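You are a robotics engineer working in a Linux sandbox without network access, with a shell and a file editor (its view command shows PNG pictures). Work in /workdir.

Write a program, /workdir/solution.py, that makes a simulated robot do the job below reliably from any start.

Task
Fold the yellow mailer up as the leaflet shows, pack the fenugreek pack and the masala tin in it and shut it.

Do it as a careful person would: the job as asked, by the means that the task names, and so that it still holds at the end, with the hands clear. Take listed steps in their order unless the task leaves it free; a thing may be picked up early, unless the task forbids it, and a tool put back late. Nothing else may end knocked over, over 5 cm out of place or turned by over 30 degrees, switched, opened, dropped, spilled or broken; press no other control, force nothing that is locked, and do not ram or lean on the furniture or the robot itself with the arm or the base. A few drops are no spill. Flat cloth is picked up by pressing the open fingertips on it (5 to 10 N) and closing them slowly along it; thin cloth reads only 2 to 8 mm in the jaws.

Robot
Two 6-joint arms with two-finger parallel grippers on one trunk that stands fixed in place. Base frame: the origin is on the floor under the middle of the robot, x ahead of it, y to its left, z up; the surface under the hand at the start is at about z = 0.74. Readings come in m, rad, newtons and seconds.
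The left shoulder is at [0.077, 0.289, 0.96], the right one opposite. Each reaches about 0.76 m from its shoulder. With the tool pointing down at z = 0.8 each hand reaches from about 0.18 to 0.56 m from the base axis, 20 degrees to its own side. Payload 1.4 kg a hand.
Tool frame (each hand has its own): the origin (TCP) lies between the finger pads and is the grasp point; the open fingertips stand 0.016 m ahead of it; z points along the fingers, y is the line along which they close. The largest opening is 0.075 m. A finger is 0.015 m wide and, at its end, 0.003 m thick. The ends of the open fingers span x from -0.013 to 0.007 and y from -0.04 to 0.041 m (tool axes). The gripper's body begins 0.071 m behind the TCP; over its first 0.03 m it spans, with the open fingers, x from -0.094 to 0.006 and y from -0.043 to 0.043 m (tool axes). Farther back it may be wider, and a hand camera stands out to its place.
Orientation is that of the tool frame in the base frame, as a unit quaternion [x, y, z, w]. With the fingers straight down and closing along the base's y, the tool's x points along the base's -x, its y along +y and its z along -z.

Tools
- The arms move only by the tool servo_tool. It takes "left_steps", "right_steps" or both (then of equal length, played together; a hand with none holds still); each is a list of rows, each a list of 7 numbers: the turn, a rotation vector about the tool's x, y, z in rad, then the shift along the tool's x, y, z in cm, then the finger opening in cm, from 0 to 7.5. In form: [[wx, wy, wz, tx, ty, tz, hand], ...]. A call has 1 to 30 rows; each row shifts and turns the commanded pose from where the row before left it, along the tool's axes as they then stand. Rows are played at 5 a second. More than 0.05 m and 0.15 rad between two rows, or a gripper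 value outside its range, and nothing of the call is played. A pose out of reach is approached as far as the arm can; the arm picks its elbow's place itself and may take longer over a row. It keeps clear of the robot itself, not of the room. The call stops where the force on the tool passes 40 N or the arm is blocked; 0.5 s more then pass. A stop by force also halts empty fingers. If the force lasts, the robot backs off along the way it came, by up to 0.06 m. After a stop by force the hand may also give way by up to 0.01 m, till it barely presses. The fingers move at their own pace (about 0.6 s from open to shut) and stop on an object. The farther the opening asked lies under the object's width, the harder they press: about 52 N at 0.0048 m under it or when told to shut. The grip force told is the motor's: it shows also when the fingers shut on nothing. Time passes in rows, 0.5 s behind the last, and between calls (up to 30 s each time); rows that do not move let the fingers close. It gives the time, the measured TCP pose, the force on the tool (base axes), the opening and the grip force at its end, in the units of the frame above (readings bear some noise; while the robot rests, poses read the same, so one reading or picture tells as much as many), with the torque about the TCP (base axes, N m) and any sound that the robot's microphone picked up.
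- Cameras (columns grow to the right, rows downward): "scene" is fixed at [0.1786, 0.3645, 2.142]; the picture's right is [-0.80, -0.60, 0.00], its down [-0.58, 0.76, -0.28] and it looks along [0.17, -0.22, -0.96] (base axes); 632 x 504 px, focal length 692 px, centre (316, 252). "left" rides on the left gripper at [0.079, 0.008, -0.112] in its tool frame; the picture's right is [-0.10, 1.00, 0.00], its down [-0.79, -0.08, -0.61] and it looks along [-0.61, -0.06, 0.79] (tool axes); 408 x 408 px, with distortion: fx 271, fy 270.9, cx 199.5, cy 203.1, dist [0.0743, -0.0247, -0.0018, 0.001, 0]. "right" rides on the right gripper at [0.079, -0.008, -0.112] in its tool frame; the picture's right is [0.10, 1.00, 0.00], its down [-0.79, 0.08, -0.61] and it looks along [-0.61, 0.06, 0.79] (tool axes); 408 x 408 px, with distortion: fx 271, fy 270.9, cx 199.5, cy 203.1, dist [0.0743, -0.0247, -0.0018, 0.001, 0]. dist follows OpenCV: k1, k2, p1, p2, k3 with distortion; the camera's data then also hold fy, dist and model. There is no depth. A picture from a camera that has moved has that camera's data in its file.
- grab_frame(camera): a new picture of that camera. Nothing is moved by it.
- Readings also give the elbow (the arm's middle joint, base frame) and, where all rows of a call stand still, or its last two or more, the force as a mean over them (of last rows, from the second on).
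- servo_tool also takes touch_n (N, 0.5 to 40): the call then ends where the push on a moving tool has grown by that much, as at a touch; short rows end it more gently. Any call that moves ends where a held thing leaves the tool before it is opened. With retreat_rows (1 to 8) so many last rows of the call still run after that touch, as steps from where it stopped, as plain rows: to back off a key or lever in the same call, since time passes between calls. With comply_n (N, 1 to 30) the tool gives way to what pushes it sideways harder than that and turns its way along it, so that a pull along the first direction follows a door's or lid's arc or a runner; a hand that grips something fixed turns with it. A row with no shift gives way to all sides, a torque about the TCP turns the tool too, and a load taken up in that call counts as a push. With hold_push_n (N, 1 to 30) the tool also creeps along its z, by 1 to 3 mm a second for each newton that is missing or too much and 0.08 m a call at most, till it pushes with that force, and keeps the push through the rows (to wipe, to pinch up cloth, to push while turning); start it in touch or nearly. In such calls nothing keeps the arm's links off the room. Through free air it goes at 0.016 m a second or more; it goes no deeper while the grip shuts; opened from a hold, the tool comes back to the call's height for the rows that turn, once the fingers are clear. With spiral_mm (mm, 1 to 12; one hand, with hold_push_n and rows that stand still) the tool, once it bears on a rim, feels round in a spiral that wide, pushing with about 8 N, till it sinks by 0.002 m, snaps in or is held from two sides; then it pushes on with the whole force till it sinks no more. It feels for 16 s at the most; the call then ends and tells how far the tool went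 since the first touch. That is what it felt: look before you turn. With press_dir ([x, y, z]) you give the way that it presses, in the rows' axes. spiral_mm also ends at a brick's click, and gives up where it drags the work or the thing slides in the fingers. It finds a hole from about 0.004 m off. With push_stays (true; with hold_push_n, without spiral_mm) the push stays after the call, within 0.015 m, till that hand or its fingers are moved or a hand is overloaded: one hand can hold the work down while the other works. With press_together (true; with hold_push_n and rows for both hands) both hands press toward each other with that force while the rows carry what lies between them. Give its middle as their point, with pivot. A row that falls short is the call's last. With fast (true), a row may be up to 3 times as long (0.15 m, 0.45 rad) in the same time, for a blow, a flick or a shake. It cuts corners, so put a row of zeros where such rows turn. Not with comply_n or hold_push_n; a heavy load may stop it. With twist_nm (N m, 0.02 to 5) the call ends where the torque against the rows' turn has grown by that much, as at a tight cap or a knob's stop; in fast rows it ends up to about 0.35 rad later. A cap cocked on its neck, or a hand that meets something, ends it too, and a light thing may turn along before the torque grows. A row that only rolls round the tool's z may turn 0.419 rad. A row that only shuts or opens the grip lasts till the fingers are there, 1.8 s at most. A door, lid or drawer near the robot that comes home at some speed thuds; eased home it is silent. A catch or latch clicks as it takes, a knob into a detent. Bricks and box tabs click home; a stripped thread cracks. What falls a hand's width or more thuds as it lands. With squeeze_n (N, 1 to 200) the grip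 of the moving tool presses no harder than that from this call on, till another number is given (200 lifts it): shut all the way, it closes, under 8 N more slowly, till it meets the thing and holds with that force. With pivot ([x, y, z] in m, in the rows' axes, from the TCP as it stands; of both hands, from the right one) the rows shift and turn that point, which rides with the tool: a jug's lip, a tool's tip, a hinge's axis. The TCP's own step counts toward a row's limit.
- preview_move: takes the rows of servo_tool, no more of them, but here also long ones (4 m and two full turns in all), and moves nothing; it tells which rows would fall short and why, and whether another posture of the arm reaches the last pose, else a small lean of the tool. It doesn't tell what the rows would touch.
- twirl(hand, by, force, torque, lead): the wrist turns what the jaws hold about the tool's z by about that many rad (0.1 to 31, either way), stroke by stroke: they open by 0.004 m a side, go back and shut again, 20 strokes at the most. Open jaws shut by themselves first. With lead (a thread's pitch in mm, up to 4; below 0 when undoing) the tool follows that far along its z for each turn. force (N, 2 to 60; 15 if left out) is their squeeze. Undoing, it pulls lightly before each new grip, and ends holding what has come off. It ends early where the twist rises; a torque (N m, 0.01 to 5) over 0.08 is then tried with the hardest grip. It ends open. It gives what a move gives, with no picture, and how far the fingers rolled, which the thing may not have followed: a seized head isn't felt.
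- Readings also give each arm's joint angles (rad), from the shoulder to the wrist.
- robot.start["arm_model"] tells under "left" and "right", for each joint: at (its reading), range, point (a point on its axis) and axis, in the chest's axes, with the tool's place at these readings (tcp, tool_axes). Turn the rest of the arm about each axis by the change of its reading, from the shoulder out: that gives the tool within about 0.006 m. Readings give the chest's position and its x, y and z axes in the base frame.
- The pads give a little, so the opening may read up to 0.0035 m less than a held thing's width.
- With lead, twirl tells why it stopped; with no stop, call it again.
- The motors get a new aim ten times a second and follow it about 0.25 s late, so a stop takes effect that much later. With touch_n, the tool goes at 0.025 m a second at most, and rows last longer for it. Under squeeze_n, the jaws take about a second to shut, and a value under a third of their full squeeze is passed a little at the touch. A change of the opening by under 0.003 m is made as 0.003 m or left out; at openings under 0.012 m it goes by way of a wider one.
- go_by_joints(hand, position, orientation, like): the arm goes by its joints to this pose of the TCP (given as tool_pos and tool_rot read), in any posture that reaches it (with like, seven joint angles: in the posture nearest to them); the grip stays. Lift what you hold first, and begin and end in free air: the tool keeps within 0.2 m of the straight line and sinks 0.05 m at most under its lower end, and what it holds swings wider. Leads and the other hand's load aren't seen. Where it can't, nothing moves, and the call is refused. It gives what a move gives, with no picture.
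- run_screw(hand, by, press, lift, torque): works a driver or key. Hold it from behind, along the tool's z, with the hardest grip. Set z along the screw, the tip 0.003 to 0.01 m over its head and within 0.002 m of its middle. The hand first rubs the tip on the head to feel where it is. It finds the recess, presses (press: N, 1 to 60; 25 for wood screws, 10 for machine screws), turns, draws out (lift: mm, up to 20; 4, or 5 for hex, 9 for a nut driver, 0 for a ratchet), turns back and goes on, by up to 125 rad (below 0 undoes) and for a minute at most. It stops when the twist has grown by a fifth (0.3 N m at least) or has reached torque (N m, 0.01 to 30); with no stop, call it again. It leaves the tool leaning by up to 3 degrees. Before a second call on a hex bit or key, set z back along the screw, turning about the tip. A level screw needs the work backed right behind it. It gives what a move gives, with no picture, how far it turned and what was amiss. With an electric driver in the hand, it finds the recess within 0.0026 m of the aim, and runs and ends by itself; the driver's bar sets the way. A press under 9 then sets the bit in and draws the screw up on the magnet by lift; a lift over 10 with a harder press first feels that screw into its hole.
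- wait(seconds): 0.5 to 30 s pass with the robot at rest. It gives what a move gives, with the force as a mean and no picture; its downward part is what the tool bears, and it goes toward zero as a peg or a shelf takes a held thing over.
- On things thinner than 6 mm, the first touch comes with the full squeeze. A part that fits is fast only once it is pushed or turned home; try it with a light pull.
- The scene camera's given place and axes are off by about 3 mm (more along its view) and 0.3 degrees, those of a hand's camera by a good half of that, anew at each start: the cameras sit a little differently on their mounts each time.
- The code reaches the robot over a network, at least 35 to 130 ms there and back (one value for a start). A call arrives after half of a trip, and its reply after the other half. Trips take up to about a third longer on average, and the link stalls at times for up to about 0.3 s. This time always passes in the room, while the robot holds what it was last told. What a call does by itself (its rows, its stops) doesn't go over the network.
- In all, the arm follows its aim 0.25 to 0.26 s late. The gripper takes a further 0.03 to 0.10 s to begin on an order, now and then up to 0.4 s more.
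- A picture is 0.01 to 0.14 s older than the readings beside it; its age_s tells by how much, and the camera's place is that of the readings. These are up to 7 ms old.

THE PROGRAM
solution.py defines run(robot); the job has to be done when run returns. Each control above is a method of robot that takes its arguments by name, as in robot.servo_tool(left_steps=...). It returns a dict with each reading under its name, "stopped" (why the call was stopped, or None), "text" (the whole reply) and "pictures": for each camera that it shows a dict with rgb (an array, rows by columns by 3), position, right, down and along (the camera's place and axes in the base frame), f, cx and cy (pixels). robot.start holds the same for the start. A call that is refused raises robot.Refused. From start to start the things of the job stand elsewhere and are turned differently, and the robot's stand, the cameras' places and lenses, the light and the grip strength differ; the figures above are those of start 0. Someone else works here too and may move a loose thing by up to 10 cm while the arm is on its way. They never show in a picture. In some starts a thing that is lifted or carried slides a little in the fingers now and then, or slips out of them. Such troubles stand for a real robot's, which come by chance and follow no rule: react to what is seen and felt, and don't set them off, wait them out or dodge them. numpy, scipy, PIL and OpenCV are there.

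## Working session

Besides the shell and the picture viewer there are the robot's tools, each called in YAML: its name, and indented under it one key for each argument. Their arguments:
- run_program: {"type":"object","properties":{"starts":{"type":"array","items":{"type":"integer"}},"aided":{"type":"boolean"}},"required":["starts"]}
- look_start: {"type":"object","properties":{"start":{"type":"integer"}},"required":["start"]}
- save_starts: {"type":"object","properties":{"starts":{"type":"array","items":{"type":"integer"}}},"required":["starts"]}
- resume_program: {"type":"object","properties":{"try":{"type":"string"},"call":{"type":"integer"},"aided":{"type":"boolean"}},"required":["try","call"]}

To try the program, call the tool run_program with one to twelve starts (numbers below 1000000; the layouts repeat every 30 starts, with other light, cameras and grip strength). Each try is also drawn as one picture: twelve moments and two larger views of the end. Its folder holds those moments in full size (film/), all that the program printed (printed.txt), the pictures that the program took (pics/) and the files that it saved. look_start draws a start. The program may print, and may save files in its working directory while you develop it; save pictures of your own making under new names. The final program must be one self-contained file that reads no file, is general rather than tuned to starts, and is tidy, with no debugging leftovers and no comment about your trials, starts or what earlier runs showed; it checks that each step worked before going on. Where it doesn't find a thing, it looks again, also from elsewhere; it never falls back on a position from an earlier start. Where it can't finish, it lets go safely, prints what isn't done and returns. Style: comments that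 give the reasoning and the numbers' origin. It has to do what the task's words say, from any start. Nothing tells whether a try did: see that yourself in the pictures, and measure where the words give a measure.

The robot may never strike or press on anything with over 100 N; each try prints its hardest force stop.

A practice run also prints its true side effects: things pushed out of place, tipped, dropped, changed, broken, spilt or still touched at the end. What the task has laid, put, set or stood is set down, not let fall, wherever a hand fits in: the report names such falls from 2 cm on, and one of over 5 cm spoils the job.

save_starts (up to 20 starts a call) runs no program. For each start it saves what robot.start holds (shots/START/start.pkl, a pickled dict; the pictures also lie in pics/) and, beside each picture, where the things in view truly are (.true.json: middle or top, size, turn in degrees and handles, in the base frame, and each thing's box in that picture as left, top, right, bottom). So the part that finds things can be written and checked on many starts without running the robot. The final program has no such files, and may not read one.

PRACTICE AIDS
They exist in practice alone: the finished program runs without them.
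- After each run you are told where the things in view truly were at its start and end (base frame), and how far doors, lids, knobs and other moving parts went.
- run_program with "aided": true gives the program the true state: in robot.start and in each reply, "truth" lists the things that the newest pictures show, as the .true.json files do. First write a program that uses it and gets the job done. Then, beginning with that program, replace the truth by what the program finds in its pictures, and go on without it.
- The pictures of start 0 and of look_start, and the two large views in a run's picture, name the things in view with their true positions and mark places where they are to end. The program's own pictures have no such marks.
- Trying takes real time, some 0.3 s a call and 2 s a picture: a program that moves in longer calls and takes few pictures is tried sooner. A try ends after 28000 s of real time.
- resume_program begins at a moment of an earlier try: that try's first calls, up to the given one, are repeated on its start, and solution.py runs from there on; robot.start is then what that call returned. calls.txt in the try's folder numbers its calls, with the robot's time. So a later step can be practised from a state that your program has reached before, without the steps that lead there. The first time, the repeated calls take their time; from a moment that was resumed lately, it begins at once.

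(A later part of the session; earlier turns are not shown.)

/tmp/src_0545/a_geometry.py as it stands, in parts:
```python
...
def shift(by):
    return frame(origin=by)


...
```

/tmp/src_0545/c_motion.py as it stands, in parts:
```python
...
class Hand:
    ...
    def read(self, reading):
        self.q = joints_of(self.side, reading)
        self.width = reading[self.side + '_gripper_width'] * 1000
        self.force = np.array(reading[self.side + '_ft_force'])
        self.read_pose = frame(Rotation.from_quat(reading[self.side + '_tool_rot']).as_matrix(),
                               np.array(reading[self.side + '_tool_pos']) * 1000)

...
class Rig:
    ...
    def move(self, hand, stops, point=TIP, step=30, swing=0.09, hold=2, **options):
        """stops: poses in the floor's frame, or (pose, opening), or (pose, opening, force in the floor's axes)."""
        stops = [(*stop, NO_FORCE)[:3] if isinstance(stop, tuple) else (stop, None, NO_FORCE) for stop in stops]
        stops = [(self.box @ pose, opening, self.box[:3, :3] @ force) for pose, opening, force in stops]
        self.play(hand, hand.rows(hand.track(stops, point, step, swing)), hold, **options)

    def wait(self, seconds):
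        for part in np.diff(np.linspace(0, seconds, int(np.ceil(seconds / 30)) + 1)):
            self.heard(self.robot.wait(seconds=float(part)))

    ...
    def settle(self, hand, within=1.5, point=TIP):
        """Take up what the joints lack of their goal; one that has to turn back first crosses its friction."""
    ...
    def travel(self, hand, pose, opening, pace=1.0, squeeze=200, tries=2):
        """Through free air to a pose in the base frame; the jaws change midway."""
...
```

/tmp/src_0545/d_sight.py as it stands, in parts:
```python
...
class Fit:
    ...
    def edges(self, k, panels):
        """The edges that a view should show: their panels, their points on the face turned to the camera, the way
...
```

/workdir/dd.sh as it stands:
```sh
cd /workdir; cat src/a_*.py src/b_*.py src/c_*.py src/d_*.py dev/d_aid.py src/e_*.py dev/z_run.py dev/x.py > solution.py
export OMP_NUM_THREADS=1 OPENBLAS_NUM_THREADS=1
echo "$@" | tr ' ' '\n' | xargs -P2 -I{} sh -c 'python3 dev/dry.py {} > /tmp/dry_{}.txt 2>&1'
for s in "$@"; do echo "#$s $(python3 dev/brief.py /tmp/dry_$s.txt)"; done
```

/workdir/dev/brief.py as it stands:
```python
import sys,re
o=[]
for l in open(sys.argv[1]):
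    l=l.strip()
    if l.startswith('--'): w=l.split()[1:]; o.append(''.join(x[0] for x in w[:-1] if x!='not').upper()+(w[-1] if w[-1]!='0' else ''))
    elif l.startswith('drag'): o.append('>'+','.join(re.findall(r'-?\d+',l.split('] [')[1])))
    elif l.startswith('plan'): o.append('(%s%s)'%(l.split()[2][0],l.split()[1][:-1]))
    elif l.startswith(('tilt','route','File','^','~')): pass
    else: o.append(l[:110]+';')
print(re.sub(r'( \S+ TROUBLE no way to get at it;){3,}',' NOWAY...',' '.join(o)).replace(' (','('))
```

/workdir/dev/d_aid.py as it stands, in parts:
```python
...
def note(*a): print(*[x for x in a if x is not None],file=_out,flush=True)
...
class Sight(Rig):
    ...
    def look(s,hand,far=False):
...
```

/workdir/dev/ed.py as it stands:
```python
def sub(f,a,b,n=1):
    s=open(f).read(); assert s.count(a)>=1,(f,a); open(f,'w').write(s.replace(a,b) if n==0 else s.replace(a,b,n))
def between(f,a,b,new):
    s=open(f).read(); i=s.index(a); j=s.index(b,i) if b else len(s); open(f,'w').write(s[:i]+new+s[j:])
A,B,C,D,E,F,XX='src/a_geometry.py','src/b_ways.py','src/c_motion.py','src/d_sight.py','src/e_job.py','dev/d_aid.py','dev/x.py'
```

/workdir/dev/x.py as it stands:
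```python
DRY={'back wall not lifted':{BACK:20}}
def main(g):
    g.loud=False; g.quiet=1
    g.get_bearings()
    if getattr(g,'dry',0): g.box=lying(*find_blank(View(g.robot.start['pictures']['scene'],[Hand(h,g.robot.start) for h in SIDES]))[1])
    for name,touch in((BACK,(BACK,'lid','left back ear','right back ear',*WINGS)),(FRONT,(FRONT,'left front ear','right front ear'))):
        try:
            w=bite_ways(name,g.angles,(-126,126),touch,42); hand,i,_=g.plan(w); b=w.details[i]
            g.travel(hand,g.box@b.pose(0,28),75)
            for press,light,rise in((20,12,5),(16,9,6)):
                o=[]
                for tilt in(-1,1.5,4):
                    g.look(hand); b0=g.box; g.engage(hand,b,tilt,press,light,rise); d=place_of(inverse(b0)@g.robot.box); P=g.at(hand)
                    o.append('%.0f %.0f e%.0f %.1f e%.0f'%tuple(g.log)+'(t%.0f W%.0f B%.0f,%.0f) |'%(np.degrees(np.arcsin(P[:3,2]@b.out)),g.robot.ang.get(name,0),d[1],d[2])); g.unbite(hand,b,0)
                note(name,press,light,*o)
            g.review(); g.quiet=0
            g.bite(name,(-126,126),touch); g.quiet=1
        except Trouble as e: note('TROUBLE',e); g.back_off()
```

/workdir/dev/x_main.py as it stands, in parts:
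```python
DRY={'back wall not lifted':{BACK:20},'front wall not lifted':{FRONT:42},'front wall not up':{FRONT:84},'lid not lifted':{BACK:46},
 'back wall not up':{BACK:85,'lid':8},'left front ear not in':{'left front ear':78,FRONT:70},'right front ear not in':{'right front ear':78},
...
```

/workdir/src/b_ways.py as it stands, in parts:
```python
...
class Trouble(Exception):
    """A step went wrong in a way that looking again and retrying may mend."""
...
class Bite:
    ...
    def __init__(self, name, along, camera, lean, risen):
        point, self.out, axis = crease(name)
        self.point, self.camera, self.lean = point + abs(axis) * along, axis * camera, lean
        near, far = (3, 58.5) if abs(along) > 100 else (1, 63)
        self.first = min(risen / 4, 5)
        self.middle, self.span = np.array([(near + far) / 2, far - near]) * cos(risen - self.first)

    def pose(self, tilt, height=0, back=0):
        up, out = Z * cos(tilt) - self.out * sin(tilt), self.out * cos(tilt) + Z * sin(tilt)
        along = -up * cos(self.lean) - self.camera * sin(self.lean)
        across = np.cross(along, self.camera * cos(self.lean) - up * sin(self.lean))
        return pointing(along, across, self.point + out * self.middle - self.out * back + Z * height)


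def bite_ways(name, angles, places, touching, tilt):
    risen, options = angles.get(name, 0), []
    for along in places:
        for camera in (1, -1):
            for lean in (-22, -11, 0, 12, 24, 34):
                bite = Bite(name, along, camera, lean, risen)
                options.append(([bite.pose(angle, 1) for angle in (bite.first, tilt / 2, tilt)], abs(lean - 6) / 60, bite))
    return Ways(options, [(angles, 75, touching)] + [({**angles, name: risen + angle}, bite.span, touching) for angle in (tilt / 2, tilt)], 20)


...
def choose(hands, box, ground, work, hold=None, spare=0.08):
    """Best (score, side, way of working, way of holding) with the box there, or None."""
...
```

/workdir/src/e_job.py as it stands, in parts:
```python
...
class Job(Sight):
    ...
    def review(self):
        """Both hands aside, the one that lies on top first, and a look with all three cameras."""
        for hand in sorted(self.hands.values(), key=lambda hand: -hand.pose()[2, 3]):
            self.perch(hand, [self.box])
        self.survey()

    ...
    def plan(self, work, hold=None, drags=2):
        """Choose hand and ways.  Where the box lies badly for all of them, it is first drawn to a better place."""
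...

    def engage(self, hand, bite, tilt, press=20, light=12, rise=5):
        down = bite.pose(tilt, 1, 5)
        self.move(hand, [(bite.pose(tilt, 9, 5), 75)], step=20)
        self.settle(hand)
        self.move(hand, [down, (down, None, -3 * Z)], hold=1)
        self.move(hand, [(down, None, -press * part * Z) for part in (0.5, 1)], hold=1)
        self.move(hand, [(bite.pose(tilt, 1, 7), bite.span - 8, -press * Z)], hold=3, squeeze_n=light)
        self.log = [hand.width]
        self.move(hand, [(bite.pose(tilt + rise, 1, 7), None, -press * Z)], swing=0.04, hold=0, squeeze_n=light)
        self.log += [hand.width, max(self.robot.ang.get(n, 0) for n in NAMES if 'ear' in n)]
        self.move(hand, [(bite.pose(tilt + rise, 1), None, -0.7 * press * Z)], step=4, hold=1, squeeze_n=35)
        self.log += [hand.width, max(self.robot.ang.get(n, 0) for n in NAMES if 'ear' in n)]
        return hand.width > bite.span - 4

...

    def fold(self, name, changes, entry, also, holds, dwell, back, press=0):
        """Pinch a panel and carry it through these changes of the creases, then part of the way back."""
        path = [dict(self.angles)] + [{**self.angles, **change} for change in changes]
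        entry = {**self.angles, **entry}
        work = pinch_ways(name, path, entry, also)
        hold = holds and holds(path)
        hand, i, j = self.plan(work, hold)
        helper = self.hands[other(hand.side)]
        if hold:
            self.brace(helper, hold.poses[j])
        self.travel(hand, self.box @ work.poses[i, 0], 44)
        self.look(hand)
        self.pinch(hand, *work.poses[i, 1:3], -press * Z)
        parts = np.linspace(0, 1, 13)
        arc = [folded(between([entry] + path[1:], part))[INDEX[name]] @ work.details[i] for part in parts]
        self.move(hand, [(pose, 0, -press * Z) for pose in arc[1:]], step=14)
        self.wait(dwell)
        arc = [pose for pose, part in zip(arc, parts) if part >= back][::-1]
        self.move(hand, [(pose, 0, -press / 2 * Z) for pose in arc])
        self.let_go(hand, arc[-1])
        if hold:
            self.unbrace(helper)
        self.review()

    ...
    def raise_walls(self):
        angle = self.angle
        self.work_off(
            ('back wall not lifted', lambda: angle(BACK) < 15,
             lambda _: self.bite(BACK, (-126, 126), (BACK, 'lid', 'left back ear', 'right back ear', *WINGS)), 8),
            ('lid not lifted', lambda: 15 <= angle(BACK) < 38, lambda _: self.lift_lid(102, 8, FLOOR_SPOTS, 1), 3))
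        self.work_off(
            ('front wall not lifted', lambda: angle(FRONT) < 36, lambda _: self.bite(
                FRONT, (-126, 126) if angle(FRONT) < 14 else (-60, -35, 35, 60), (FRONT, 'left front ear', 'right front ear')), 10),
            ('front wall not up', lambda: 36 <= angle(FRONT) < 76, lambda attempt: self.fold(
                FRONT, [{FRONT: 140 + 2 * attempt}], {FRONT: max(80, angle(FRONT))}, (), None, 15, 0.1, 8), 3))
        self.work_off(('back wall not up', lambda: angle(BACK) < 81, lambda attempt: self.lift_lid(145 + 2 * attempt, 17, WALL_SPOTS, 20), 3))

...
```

run_program:
  starts: [3,10,19]
  aided: true

```text
start 3: the program ran to its end; ended at 337 s after 262 calls; force stops 0; side effects: none; picture: runs/075_start3/film.png
truly, at the start (base frame, m): yellow mailer middle [0.4, 0.069, 0.741], turned -68.0 degrees; fenugreek pack middle [0.519, -0.301, 0.758], turned 84.0 degrees; yellow mailer inside top [0.404, 0.071, 0.743], turned -68.0 degrees; masala tin middle [0.612, -0.311, 0.758], turned 84.0 degrees; yellow mailer front wall middle [0.314, 0.035, 0.741], turned to 0.0 degrees (shut 90.0, open 0.0); yellow mailer left front ear middle [0.267, 0.153, 0.741], turned to -0.0 degrees (shut 90.0, open 0.0); yellow mailer left outer wall middle [0.349, 0.195, 0.741], turned to 0.0 degrees (shut 90.0, open 0.0); yellow mailer right front ear middle [0.362, -0.083, 0.741], turned to -0.0 degrees (shut 90.0, open 0.0); yellow mailer left wall top middle [0.336, 0.227, 0.741], turned to 0.0 degrees (shut 90.0, open 0.0); yellow mailer back wall middle [0.486, 0.104, 0.741], turned to -0.0 degrees (shut 90.0, open 0.0); yellow mailer right outer wall middle [0.45, -0.056, 0.741], turned to 0.0 degrees (shut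 90.0, open 0.0); yellow mailer left inner wall middle [0.324, 0.259, 0.741], turned to 0.0 degrees (shut 90.0, open 0.0); yellow mailer left back ear middle [0.437, 0.222, 0.741], turned to 0.0 degrees (shut 90.0, open 0.0); yellow mailer right wall top middle [0.463, -0.088, 0.741], turned to 0.0 degrees (shut 90.0, open 0.0); yellow mailer right back ear middle [0.532, -0.015, 0.741], turned to 0.0 degrees (shut 90.0, open 0.0); yellow mailer right inner wall middle [0.476, -0.12, 0.741], turned to 0.0 degrees (shut 90.0, open 0.0)
truly, at the end (base frame, m): yellow mailer middle [0.441, 0.073, 0.742], turned -73.0 degrees; fenugreek pack middle [0.519, -0.301, 0.758], turned 84.0 degrees; yellow mailer inside top [0.445, 0.074, 0.743], turned -73.0 degrees; masala tin middle [0.612, -0.311, 0.758], turned 84.0 degrees; yellow mailer right front ear middle [0.391, -0.076, 0.742], turned to 0.8 degrees (shut 90.0, open 0.0); yellow mailer front wall middle [0.353, 0.046, 0.742], turned to -0.8 degrees (shut 90.0, open 0.0); yellow mailer left wall top middle [0.391, 0.236, 0.742], turned to 0.4 degrees (shut 90.0, open 0.0); yellow mailer left outer wall middle [0.402, 0.202, 0.742], turned to 0.1 degrees (shut 90.0, open 0.0); yellow mailer left inner wall middle [0.381, 0.268, 0.742], turned to -0.0 degrees (shut 90.0, open 0.0); yellow mailer left front ear middle [0.316, 0.168, 0.742], turned to 0.8 degrees (shut 90.0, open 0.0); yellow mailer right outer wall middle [0.481, -0.056, 0.742], turned to 0.5 degrees (shut 90.0, open 0.0); yellow mailer left back ear middle [0.492, 0.222, 0.742], turned to 1.1 degrees (shut 90.0, open 0.0); yellow mailer right wall top middle [0.491, -0.089, 0.742], turned to 0.4 degrees (shut 90.0, open 0.0); yellow mailer right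 inner wall middle [0.501, -0.122, 0.743], turned to 0.4 degrees (shut 90.0, open 0.0); yellow mailer back wall middle [0.53, 0.101, 0.742], turned to 0.2 degrees (shut 90.0, open 0.0); yellow mailer left lid wing middle [0.585, 0.238, 0.742], turned to 1.2 degrees (shut 90.0, open 0.0)
truly, parts that move: yellow mailer front wall turns from 90 (shut) to 0 (open) degrees: 0 at the start, -0.8 to 4.7 on the way, -0.8 at the end; yellow mailer left front ear turns from 90 (shut) to 0 (open) degrees: -0 at the start, -0.2 to 2.8 on the way, 0.8 at the end; yellow mailer left outer wall turns from 90 (shut) to 0 (open) degrees: 0 at the start, -0.1 to 0.1 on the way, 0.1 at the end; yellow mailer right front ear turns from 90 (shut) to 0 (open) degrees: -0 at the start, -0 to 0.8 on the way, 0.8 at the end; yellow mailer left wall top turns from 90 (shut) to 0 (open) degrees: 0 at the start, 0 to 0.5 on the way, 0.4 at the end; yellow mailer back wall turns from 90 (shut) to 0 (open) degrees: -0 at the start, -0.1 to 4.5 on the way, 0.2 at the end; yellow mailer right outer wall turns from 90 (shut) to 0 (open) degrees: 0 at the start, 0 to 0.5 on the way, 0.5 at the end; yellow mailer left inner wall turns from 90 (shut) to 0 (open) degrees: 0 at the start, 0 to 0 on the way, -0 at the end

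start 10: the program ran to its end; ended at 366 s after 288 calls; force stops 0; side effects: none; picture: runs/075_start10/film.png
truly, at the start (base frame, m): yellow mailer middle [0.498, 0.187, 0.741], turned -65.0 degrees; fenugreek pack middle [0.527, -0.17, 0.758], turned -81.0 degrees; yellow mailer inside top [0.501, 0.188, 0.743], turned -65.0 degrees; masala tin middle [0.434, -0.185, 0.758], turned -81.0 degrees; yellow mailer left inner wall middle [0.411, 0.371, 0.741], turned to 0.0 degrees (shut 90.0, open 0.0); yellow mailer left wall top middle [0.425, 0.34, 0.741], turned to 0.0 degrees (shut 90.0, open 0.0); yellow mailer left front ear middle [0.36, 0.263, 0.741], turned to -0.0 degrees (shut 90.0, open 0.0); yellow mailer left outer wall middle [0.44, 0.309, 0.741], turned to 0.0 degrees (shut 90.0, open 0.0); yellow mailer left back ear middle [0.526, 0.341, 0.741], turned to 0.0 degrees (shut 90.0, open 0.0); bamboo board middle [0.48, -0.177, 0.744], turned -81.0 degrees
truly, at the end (base frame, m): yellow mailer middle [0.419, 0.195, 0.742], turned -82.0 degrees; fenugreek pack middle [0.527, -0.17, 0.758], turned -81.0 degrees; yellow mailer inside top [0.423, 0.196, 0.743], turned -82.0 degrees; masala tin middle [0.434, -0.185, 0.758], turned -81.0 degrees; yellow mailer right inner wall middle [0.449, -0.007, 0.742], turned to -0.0 degrees (shut 90.0, open 0.0); bamboo board middle [0.48, -0.177, 0.744], turned -81.0 degrees; yellow mailer right wall top middle [0.444, 0.027, 0.742], turned to 0.4 degrees (shut 90.0, open 0.0); yellow mailer right outer wall middle [0.439, 0.061, 0.742], turned to -0.0 degrees (shut 90.0, open 0.0); yellow mailer right back ear middle [0.528, 0.082, 0.742], turned to 0.0 degrees (shut 90.0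, open 0.0); yellow mailer left inner wall middle [0.39, 0.397, 0.742], turned to 0.0 degrees (shut 90.0, open 0.0); yellow mailer left wall top middle [0.395, 0.363, 0.742], turned to 0.2 degrees (shut 90.0, open 0.0); yellow mailer left outer wall middle [0.4, 0.329, 0.742], turned to -0.0 degrees (shut 90.0, open 0.0); yellow mailer right front ear middle [0.347, 0.056, 0.742], turned to -0.0 degrees (shut 90.0, open 0.0); yellow mailer left front ear middle [0.31, 0.308, 0.742], turned to 0.0 degrees (shut 90.0, open 0.0); yellow mailer left back ear middle [0.491, 0.334, 0.742], turned to 0.1 degrees (shut 90.0, open 0.0); yellow mailer right lid wing middle [0.619, 0.108, 0.742], turned to 0.0 degrees (shut 90.0, open 0.0)
truly, parts that move: yellow mailer left inner wall turns from 90 (shut) to 0 (open) degrees: 0 at the start, 0 to 0 on the way, 0 at the end; yellow mailer left wall top turns from 90 (shut) to 0 (open) degrees: 0 at the start, 0 to 0.3 on the way, 0.2 at the end; yellow mailer left front ear turns from 90 (shut) to 0 (open) degrees: -0 at the start, -0 to -0 on the way, 0 at the end; yellow mailer left outer wall turns from 90 (shut) to 0 (open) degrees: 0 at the start, 0 to 0 on the way, -0 at the end; yellow mailer left back ear turns from 90 (shut) to 0 (open) degrees: 0 at the start, 0 to 12 on the way, 0.1 at the end; yellow mailer front wall turns from 90 (shut) to 0 (open) degrees: 0 at the start, 0 to 4.3 on the way, -0 at the end; yellow mailer left lid wing turns from 90 (shut) to 0 (open) degrees: 0 at the start, 0 to 0 on the way, 0 at the end; yellow mailer back wall turns from 90 (shut) to 0 (open) degrees: -0 at the start, -0.1 to 3.5 on the way, -0 at the end

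start 19: the program ran to its end; ended at 307 s after 245 calls; force stops 0; side effects: none; picture: runs/075_start19/film.png
truly, at the start (base frame, m): yellow mailer middle [0.354, 0.083, 0.741], turned -92.0 degrees; fenugreek pack middle [0.507, -0.314, 0.758], turned -88.0 degrees; yellow mailer inside top [0.358, 0.083, 0.743], turned -92.0 degrees; masala tin middle [0.413, -0.318, 0.758], turned -88.0 degrees; yellow mailer front wall middle [0.261, 0.086, 0.741], turned to 0.0 degrees (shut 90.0, open 0.0); yellow mailer right front ear middle [0.258, -0.042, 0.741], turned to -0.0 degrees (shut 90.0, open 0.0); yellow mailer right outer wall middle [0.35, -0.052, 0.741], turned to 0.0 degrees (shut 90.0, open 0.0); yellow mailer left front ear middle [0.266, 0.213, 0.741], turned to -0.0 degrees (shut 90.0, open 0.0); yellow mailer right inner wall middle [0.348, -0.121, 0.741], turned to 0.0 degrees (shut 90.0, open 0.0); yellow mailer right wall top middle [0.349, -0.087, 0.741], turned to 0.0 degrees (shut 90.0, open 0.0); yellow mailer left outer wall middle [0.358, 0.218, 0.741], turned to 0.0 degrees (shut 90.0, open 0.0); yellow mailer back wall middle [0.447, 0.08, 0.741], turned to -0.0 degrees (shut 90.0, open 0.0); bamboo board middle [0.46, -0.316, 0.744], turned -88.0 degrees; yellow mailer right back ear middle [0.442, -0.047, 0.741], turned to 0.0 degrees (shut 90.0, open 0.0); yellow mailer left wall top middle [0.359, 0.253, 0.741], turned to 0.0 degrees (shut 90.0, open 0.0); yellow mailer left back ear middle [0.45, 0.208, 0.741], turned to 0.0 degrees (shut 90.0, open 0.0)
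truly, at the end (base frame, m): yellow mailer middle [0.358, 0.099, 0.742], turned -100.0 degrees; fenugreek pack middle [0.507, -0.314, 0.758], turned -88.0 degrees; yellow mailer inside top [0.362, 0.099, 0.743], turned -100.0 degrees; yellow mailer left inner wall middle [0.394, 0.301, 0.742], turned to -0.0 degrees (shut 90.0, open 0.0); yellow mailer left wall top middle [0.388, 0.267, 0.742], turned to 0.1 degrees (shut 90.0, open 0.0); yellow mailer left front ear middle [0.29, 0.241, 0.742], turned to 0.0 degrees (shut 90.0, open 0.0); yellow mailer left outer wall middle [0.382, 0.232, 0.742], turned to 0.0 degrees (shut 90.0, open 0.0); yellow mailer right inner wall middle [0.323, -0.102, 0.742], turned to 0.0 degrees (shut 90.0, open 0.0); yellow mailer right wall top middle [0.329, -0.068, 0.742], turned to 0.3 degrees (shut 90.0, open 0.0); yellow mailer right outer wall middle [0.335, -0.033, 0.742], turned to 0.0 degrees (shut 90.0, open 0.0); yellow mailer right back ear middle [0.426, -0.042, 0.742], turned to 0.1 degrees (shut 90.0, open 0.0); yellow mailer left back ear middle [0.471, 0.209, 0.742], turned to 0.0 degrees (shut 90.0, open 0.0); yellow mailer right front ear middle [0.246, -0.01, 0.742], turned to -0.0 degrees (shut 90.0, open 0.0); yellow mailer front wall middle [0.267, 0.116, 0.742], turned to -0.0 degrees (shut 90.0, open 0.0); yellow mailer right lid wing middle [0.521, -0.046, 0.742], turned to 0.1 degrees (shut 90.0, open 0.0); yellow mailer back wall middle [0.45, 0.083, 0.742], turned to -0.0 degrees (shut 90.0, open 0.0)
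truly, parts that move: yellow mailer front wall turns from 90 (shut) to 0 (open) degrees: 0 at the start, 0 to 5.4 on the way, -0 at the end; yellow mailer right front ear turns from 90 (shut) to 0 (open) degrees: -0 at the start, -0 to 3.9 on the way, -0 at the end; yellow mailer right outer wall turns from 90 (shut) to 0 (open) degrees: 0 at the start, 0 to 0 on the way, 0 at the end; yellow mailer left front ear turns from 90 (shut) to 0 (open) degrees: -0 at the start, -0 to -0 on the way, 0 at the end; yellow mailer right inner wall turns from 90 (shut) to 0 (open) degrees: 0 at the start, 0 to 0 on the way, 0 at the end; yellow mailer right wall top turns from 90 (shut) to 0 (open) degrees: 0 at the start, 0 to 0.3 on the way, 0.3 at the end; yellow mailer left outer wall turns from 90 (shut) to 0 (open) degrees: 0 at the start, 0 to 0 on the way, 0 at the end; yellow mailer back wall turns from 90 (shut) to 0 (open) degrees: -0 at the start, -0 to 4.4 on the way, -0 at the end
```

```bash
cd /workdir; for s in 3 10 19; do echo "#### $s"; grep -vE "settle|look" runs/075_start$s/out.txt | cut -c1-190 | head -50; done
```

```text
#### 3
9 == t=12 [400.  69. -68.] 
plan 1.90 left room 40 [-126 90 12 h176 l-12,-21]
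back wall 20 12 70 70 e4 49.1 e1(t2 W0 B-1,-0) | 70 56 e0 47.8 e0(t3 W0 B0,-0) | 49 49 e0 48.9 e0(t6 W0 B0,0) |
back wall 16 9 70 69 e4 47.5 e1(t3 W0 B0,-1) | 57 48 e0 48.6 e0(t6 W0 B1,-0) | 49 49 e0 49.1 e0(t7 W0 B1,0) |
80 == t=101 [415.  83. -74.] B(-2 5 -1)
plan 1.90 left room 40 [-126 90 12 h176 l-12,-21]
plan 1.90 left room 18 [-126 88 17 h180 l-0,-31]
96 l -125 79 5 F 0 5 21 w72 BW=4 LBE=5
97 l -126 80 4 F -1 -4 11 w48 B(1 -2 -0) BW=0 LBE=1
TROUBLE the jaws found no edges
126 == t=164 [427.  90. -78.] B(-3 6 -2)
plan 1.35 left room 35 [-126 -90 12 h-171 l-24,19]
136 l -129 -86 4 F -2 -7 28 w68 FW=4 LFE=3
137 l -127 -84 6 F -2 -1 14 w48 B(0 2 0) FW=1 LFE=0
front wall 20 12 68 68 e3 47.8 e0(t2 W1 B2,0) | 56 47 e0 47.5 e0(t3 W0 B2,0) | 49 49 e0 48.9 e0(t5 W0 B0,0) |
175 l -129 -83 7 F -3 -8 27 w64 B(3 4 0) FW=5 LFE=3
176 l -125 -80 8 F -2 2 13 w46 B(3 5 0) FW=1 LFE=-0
front wall 16 9 64 64 e3 46.4 e-0(t2 W1 B5,0) | 66 49 e0 46.2 e0(t3 W0 B2,0) | 49 46 e0 46.2 e0(t6 W0 B3,0) |
206 == t=264 [430.  76. -75.] B(4 -1 1)
plan 1.60 left room 35 [-126 -90 12 h-171 l-24,19]
plan 1.60 left room 35 [-126 -90 12 h-171 l-24,19]
228 l -131 -85 4 F -2 -8 30 w66 FW=4 LFE=2
229 l -128 -81 6 F -2 1 14 w47 FW=0 LFE=-0
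253 l -130 -83 5 F -2 -7 29 w64 B(5 5 0) FW=4 LFE=2
254 l -127 -86 6 F -1 2 16 w54 B(5 7 0) LFE=-0
 engaged 0 [64.  64.   2.5 54.   0. ]
255 !! ['stopped in row 5 (left hand): the held thing left the tool; the commanded pose is now the measured one']
255 l -126 -82 11 F 0 -0 4 w47 B(5 6 0) FW=-0
TROUBLE the left arm was stopped: stopped in row 5 (left hand): the held thing left the tool; the commanded pose is now the measured one
262 == t=336 [441.  73. -73.] B(1 14 0)
#### 10
9 == t=11 [498. 187. -65.] B(2 -8 -1)
plan 1.90 left room 42 [-126 90 12 h180 l-0,-21]
back wall 20 12 71 55 e1 47.3 e0(t0 W1 B0,0) | 50 48 e0 48.6 e0(t3 W0 B0,0) | 49 49 e0 49.1 e0(t5 W0 B1,0) |
back wall 16 9 70 70 e12 49.6 e0(t2 W1 B1,0) | 71 49 e0 48.9 e0(t3 W0 B0,-0) | 49 49 e0 46.3 e0(t6 W0 B1,-0) |
85 == t=102 [505. 196. -69.] B(-1 2 -1)
plan 1.90 left room 42 [-126 90 12 h180 l-0,-21]
plan 1.90 left room 18 [-126 88 17 h180 l-0,-31]
108 l -123 80 -0 F 1 6 20 w73 LBE=10 BW=3 L=-4
109 l -126 76 -0 F -0 -5 10 w49 LBE=0 BW=1 L=-1
TROUBLE the jaws found no edges
141 == t=171 [507. 205. -75.] 
drag [507. 205. -75.] [420. 200. -75.]
151 == t=188 [420. 202. -75.] B(-2 1 -0)
plan 1.26 left room 35 [126 -90 12 h-171 l-24,19]
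160 l 124 -87 3 F -2 -7 24 w69 FW=4 RFE=2
161 l 126 -88 4 F 0 2 10 w47 B(-0 2 -0) FW=1 RFE=0
front wall 20 12 69 69 e2 47.3 e0(t2 W1 B2,-0) | 60 49 e0 46.3 e0(t3 W0 B-0,-0) | 57 47 e0 47.6 e0(t5 W0 B-1,0) |
193 l 123 -87 4 F -2 -4 20 w66 FW=4 RFE=4
194 l 125 -86 4 F 0 3 12 w48 FW=1 RFE=0
front wall 16 9 66 66 e4 47.9 e0(t3 W1 B0,0) | 60 46 e0 46.3 e0(t5 W0 B-1,0) | 55 49 e0 48.9 e0(t6 W0 B-1,0) |
221 == t=274 [401. 190. -79.] B(1 -5 -1)
drag [401. 190. -79.] [420. 200. -79.]
231 == t=292 [432. 203. -80.] B(-1 12 -1)
plan 0.98 left room 35 [126 -90 12 h-171 l-24,19]
plan 0.98 left room 35 [126 -90 12 h-171 l-24,19]
256 l 122 -86 2 F -1 -5 24 w69 FW=4
257 l 124 -85 3 F 0 2 13 w48 FW=0
278 l 122 -85 4 F -1 -5 25 w67 FW=4 RFE=3
279 l 124 -87 4 F -0 2 13 w50 B(-1 2 0) FW=1 RFE=1
TROUBLE the jaws found no edges
288 == t=366 [419. 195. -82.] 
#### 19
10 == t=17 [354.  83. -92.] B(-3 6 -0)
plan 1.90 left room 42 [-126 90 12 h180 l-0,-21]
back wall 20 12 60 49 e0 49.2 e0(t1 W0 B0,-0) | 56 46 e0 46.5 e0(t3 W0 B1,-0) | 52 48 e0 48.5 e0(t5 W0 B1,0) |
back wall 16 9 62 48 e0 48.6 e0(t3 W0 B0,0) | 56 49 e0 46.4 e0(t4 W-0 B2,0) | 55 49 e0 49.2 e0(t7 W0 B2,0) |
79 == t=107 [373.  86. -95.] B(-1 5 0)
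plan 1.90 left room 40 [-126 90 12 h4 l12,-21]
plan 1.90 right room 18 [126 88 17 h0 l-0,-31]
100 r 124 82 4 F -2 5 20 w70 BW=4 RBE=4
101 r 125 83 5 F 3 -5 10 w48 BW=0 RBE=1
TROUBLE the jaws found no edges
134 == t=173 [383.  87. -92.] B(1 3 1)
plan 1.48 right room 35 [126 -90 12 h-9 l24,19]
145 r 131 -88 4 F 3 -6 26 w68 FW=5
146 r 128 -84 6 F 1 3 15 w50 FW=1
155 r 127 -84 8 F 2 -6 26 w71 FW=4 RFE=4
156 r 123 -80 9 F 1 2 14 w48 FW=0 RFE=1
front wall 20 12 68 68 e1 49.8 e0(t1 W1 B0,-0) | 71 71 e4 47.7 e1(t3 W0 B0,0) | 50 46 e0 46.9 e0(t5 W0 B0,0) |
175 r 129 -85 8 F 3 -7 24 w69 FW=5
176 r 127 -82 8 F 0 3 12 w48 FW=1
front wall 16 9 69 69 e2 47.7 e0(t2 W1 B0,0) | 55 47 e0 47.1 e0(t4 W0 B3,0) | 48 48 e0 47.9 e0(t6 W0 B-0,0) |
201 == t=253 [370.  98. -97.] B(-3 -4 -1)
plan 1.43 right room 40 [126 -90 12 h-4 l12,21]
plan 1.43 right room 40 [126 -90 12 h-4 l12,21]
218 r 128 -84 4 F 3 -6 24 w68 FW=3
219 r 125 -84 4 F -0 2 13 w47 FW=0
237 r 129 -84 4 F 2 -5 23 w69 FW=4
238 r 126 -82 4 F -1 3 12 w48 FW=1
TROUBLE the jaws found no edges
245 == t=307 [ 358.   99. -100.] B(0 -2 -1)
```

```bash
cd /workdir; python3 - <<'E'
exec(open('dev/ed.py').read())
sub(B,"near, far = (3, 58.5) if abs(along) > 100 else (1, 63)","near, far = (3.5, 59.3) if abs(along) > 100 else (1, 63)")
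sub(B,"def pose(self, tilt, height=0, back=0):","def pose(self, tilt, height=1):")
sub(B,"self.point + out * self.middle - self.out * back + Z * height)","self.point + out * self.middle + Z * height)")
sub(B,"for lean in (-22, -11, 0, 12, 24, 34):","for lean in (12, 18, 25, 33) if abs(along) > 100 else (-22, -11, 0, 12, 24, 34):")
sub(B,"[bite.pose(angle, 1) for angle in (bite.first, tilt / 2, tilt)], abs(lean - 6) / 60, bite)","[bite.pose(angle) for angle in (bite.first, tilt / 2, tilt)], abs(lean - 16) / 80, bite)")
between(E,'    def engage(','    def fold(self',"""    def engage(self, hand, bite, tilt, press):
        \"\"\"Press the open fingertips down and shut the jaws slowly.  Tells whether they hold the card by two edges.\"\"\"
        down = bite.pose(tilt)
        self.move(hand, [down, (down, None, -3 * Z)], hold=1)
        self.move(hand, [(down, None, -press * part * Z) for part in (0.5, 1)], hold=1)
        widths = np.arange(bite.span - 8, max(hand.width - 2, bite.span), 3)[::-1]
        self.move(hand, [(down, width, -press * Z) for width in widths], hold=2, squeeze_n=28)
        return hand.width > bite.span - 3.5

    def bite(self, name, places, touching):
        tilts = {tilt: bite_ways(name, self.angles, places, touching, tilt) for tilt in (62, 52, 42)}
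        self.plan(tilts[42])
        most = next((tilt for tilt in (62, 52) if (choose(self.hands, self.box, self.ground, tilts[tilt]) or [-9])[0] > 0.9), 42)
        hand, i, _ = self.plan(tilts[most], drags=0)
        bite = tilts[most].details[i]
        self.travel(hand, self.box @ bite.pose(bite.first, 28), 75)
        for more, press in ((-0.5, 18), (1.5, 22), (-2, 18), (0.5, 24)):
            self.look(hand)
            self.move(hand, [(bite.pose(bite.first + more, 9), 75)], step=20)
            self.settle(hand)
            try:
                held = self.engage(hand, bite, bite.first + more, press)
            except Trouble as trouble:
                note(trouble)
                held = self.engage(hand, bite, bite.first + more, 13)
            note(' engaged', more, '%.1f of %.1f' % (hand.width, bite.span))
            if held:
                with suppress(Slip):
                    self.move(hand, [(bite.pose(tilt), None, -15 * Z) for tilt in np.linspace(bite.first, most, 7)[1:]], swing=0.045, hold=0, squeeze_n=28)
                note(' levered', most, '%.1f' % hand.width)
                if hand.width > bite.span - 5:
                    break
            # The inner finger may stick in the cut: the outer one, now on top of the card, levers it out.
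            self.move(hand, [(bite.pose(0), bite.span - 10, -6 * Z), (bite.pose(-9, 4), None, -10 * Z), bite.pose(-9, 8), (bite.pose(0, 28), 75)], hold=0)
        else:
            raise Trouble('the jaws got no hold')
        self.wait(5)
        back = bite.pose(most - 24)
        self.move(hand, [(back, None, -6 * Z)], swing=0.07, hold=0, squeeze_n=28)
        self.move(hand, [back, (back, hand.width + 4)], hold=2)
        self.move(hand, [back @ shift(-14 * Z), (bite.pose(most - 30, 45), 75)], hold=0)
        self.review()

""")
sub(E,"(-126, 126)","(-118, 118)",0)
E
cp dev/x_main.py dev/x.py; sed -i "s/'front wall not lifted':{FRONT:42}/'front wall not lifted':{FRONT:42}/" dev/x.py; sh dd.sh 0 5
```

```text
#0 BWL(l1.9)(l1.8) engaged -0.5 53.8 of 55.8; levered 62 53.8; LL(l0.0) FWL(l1.7)(l1.1) engaged -0.5 53.8 of 55.8; levered 52 53.8; FWU >400,200,-105(r1.6) BWU(r0.6) LFEI(l1.3) LBEI >340,200,-95(l0.3) RFEI >380,160,-75(r1.8) RBEI(r-0.2) RWL(r1.8) LWL(l1.2) RWL(r0.4) LWL >380,160,-95(l0.7) FPP >360,160,-115(r1.2) holds 54.0; MTP(r1.7) holds 54.0; TROUBLE no free way for the right arm; MTP1(r1.7) holds 54.0; RWF(r0.2) LWF >360,120,-85(l1.2) FB >420,240,-115(r0.9) FF(r1.3) S(l1.6) dry ok 1050 s sim, 126 s cpu;
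#5 BWL(l1.9)(l1.8) engaged -0.5 53.8 of 55.8; levered 62 53.8; LL >400,200,-112(r1.4) FWL >420,160,-112(r1.9)(r1.5) engaged -0.5 53.8 of 55.8; levered 52 53.8; FWU >420,200,-105(r1.7) BWU >400,240,-125(r1.0) LFEI >400,160,-115(l1.5) LBEI >360,120,-105(l0.5) RFEI >380,160,-75(r1.8) RBEI(r-0.2) RWL(r1.9) LWL >440,120,-85(l1.9) RWL(r0.6) LWL(l0.7) FPP >380,160,-115(r1.2) holds 54.0; MTP(r1.6) holds 54.0; RWF(r0.2) LWF >340,120,-85(l1.2) FB >420,240,-115(r0.9) FF(r1.3) S(l1.6) dry ok 1042 s sim, 132 s cpu;
```

```bash
cd /workdir; grep -B3 -A3 " route" /tmp/dry_0.txt | cut -c1-200
```

```text
-- masala tin not packed 0
plan 1.72 right room 12 [0 -8 54 h-0 l24,-0]
 holds 54.0
 route [378 263 70 h-105 l-6,-23] room 41 body 149 finger 185 links 257 trunk 164 joint 318 arms 297
 route [-0 -8 85 h-0 l24,-0] room 25 body 25 finger 26 links 37 trunk 127 joint 189 arms 92
TROUBLE no free way for the right arm
-- masala tin not packed 1
plan 1.72 right room 12 [0 -8 54 h-0 l24,-0]
```

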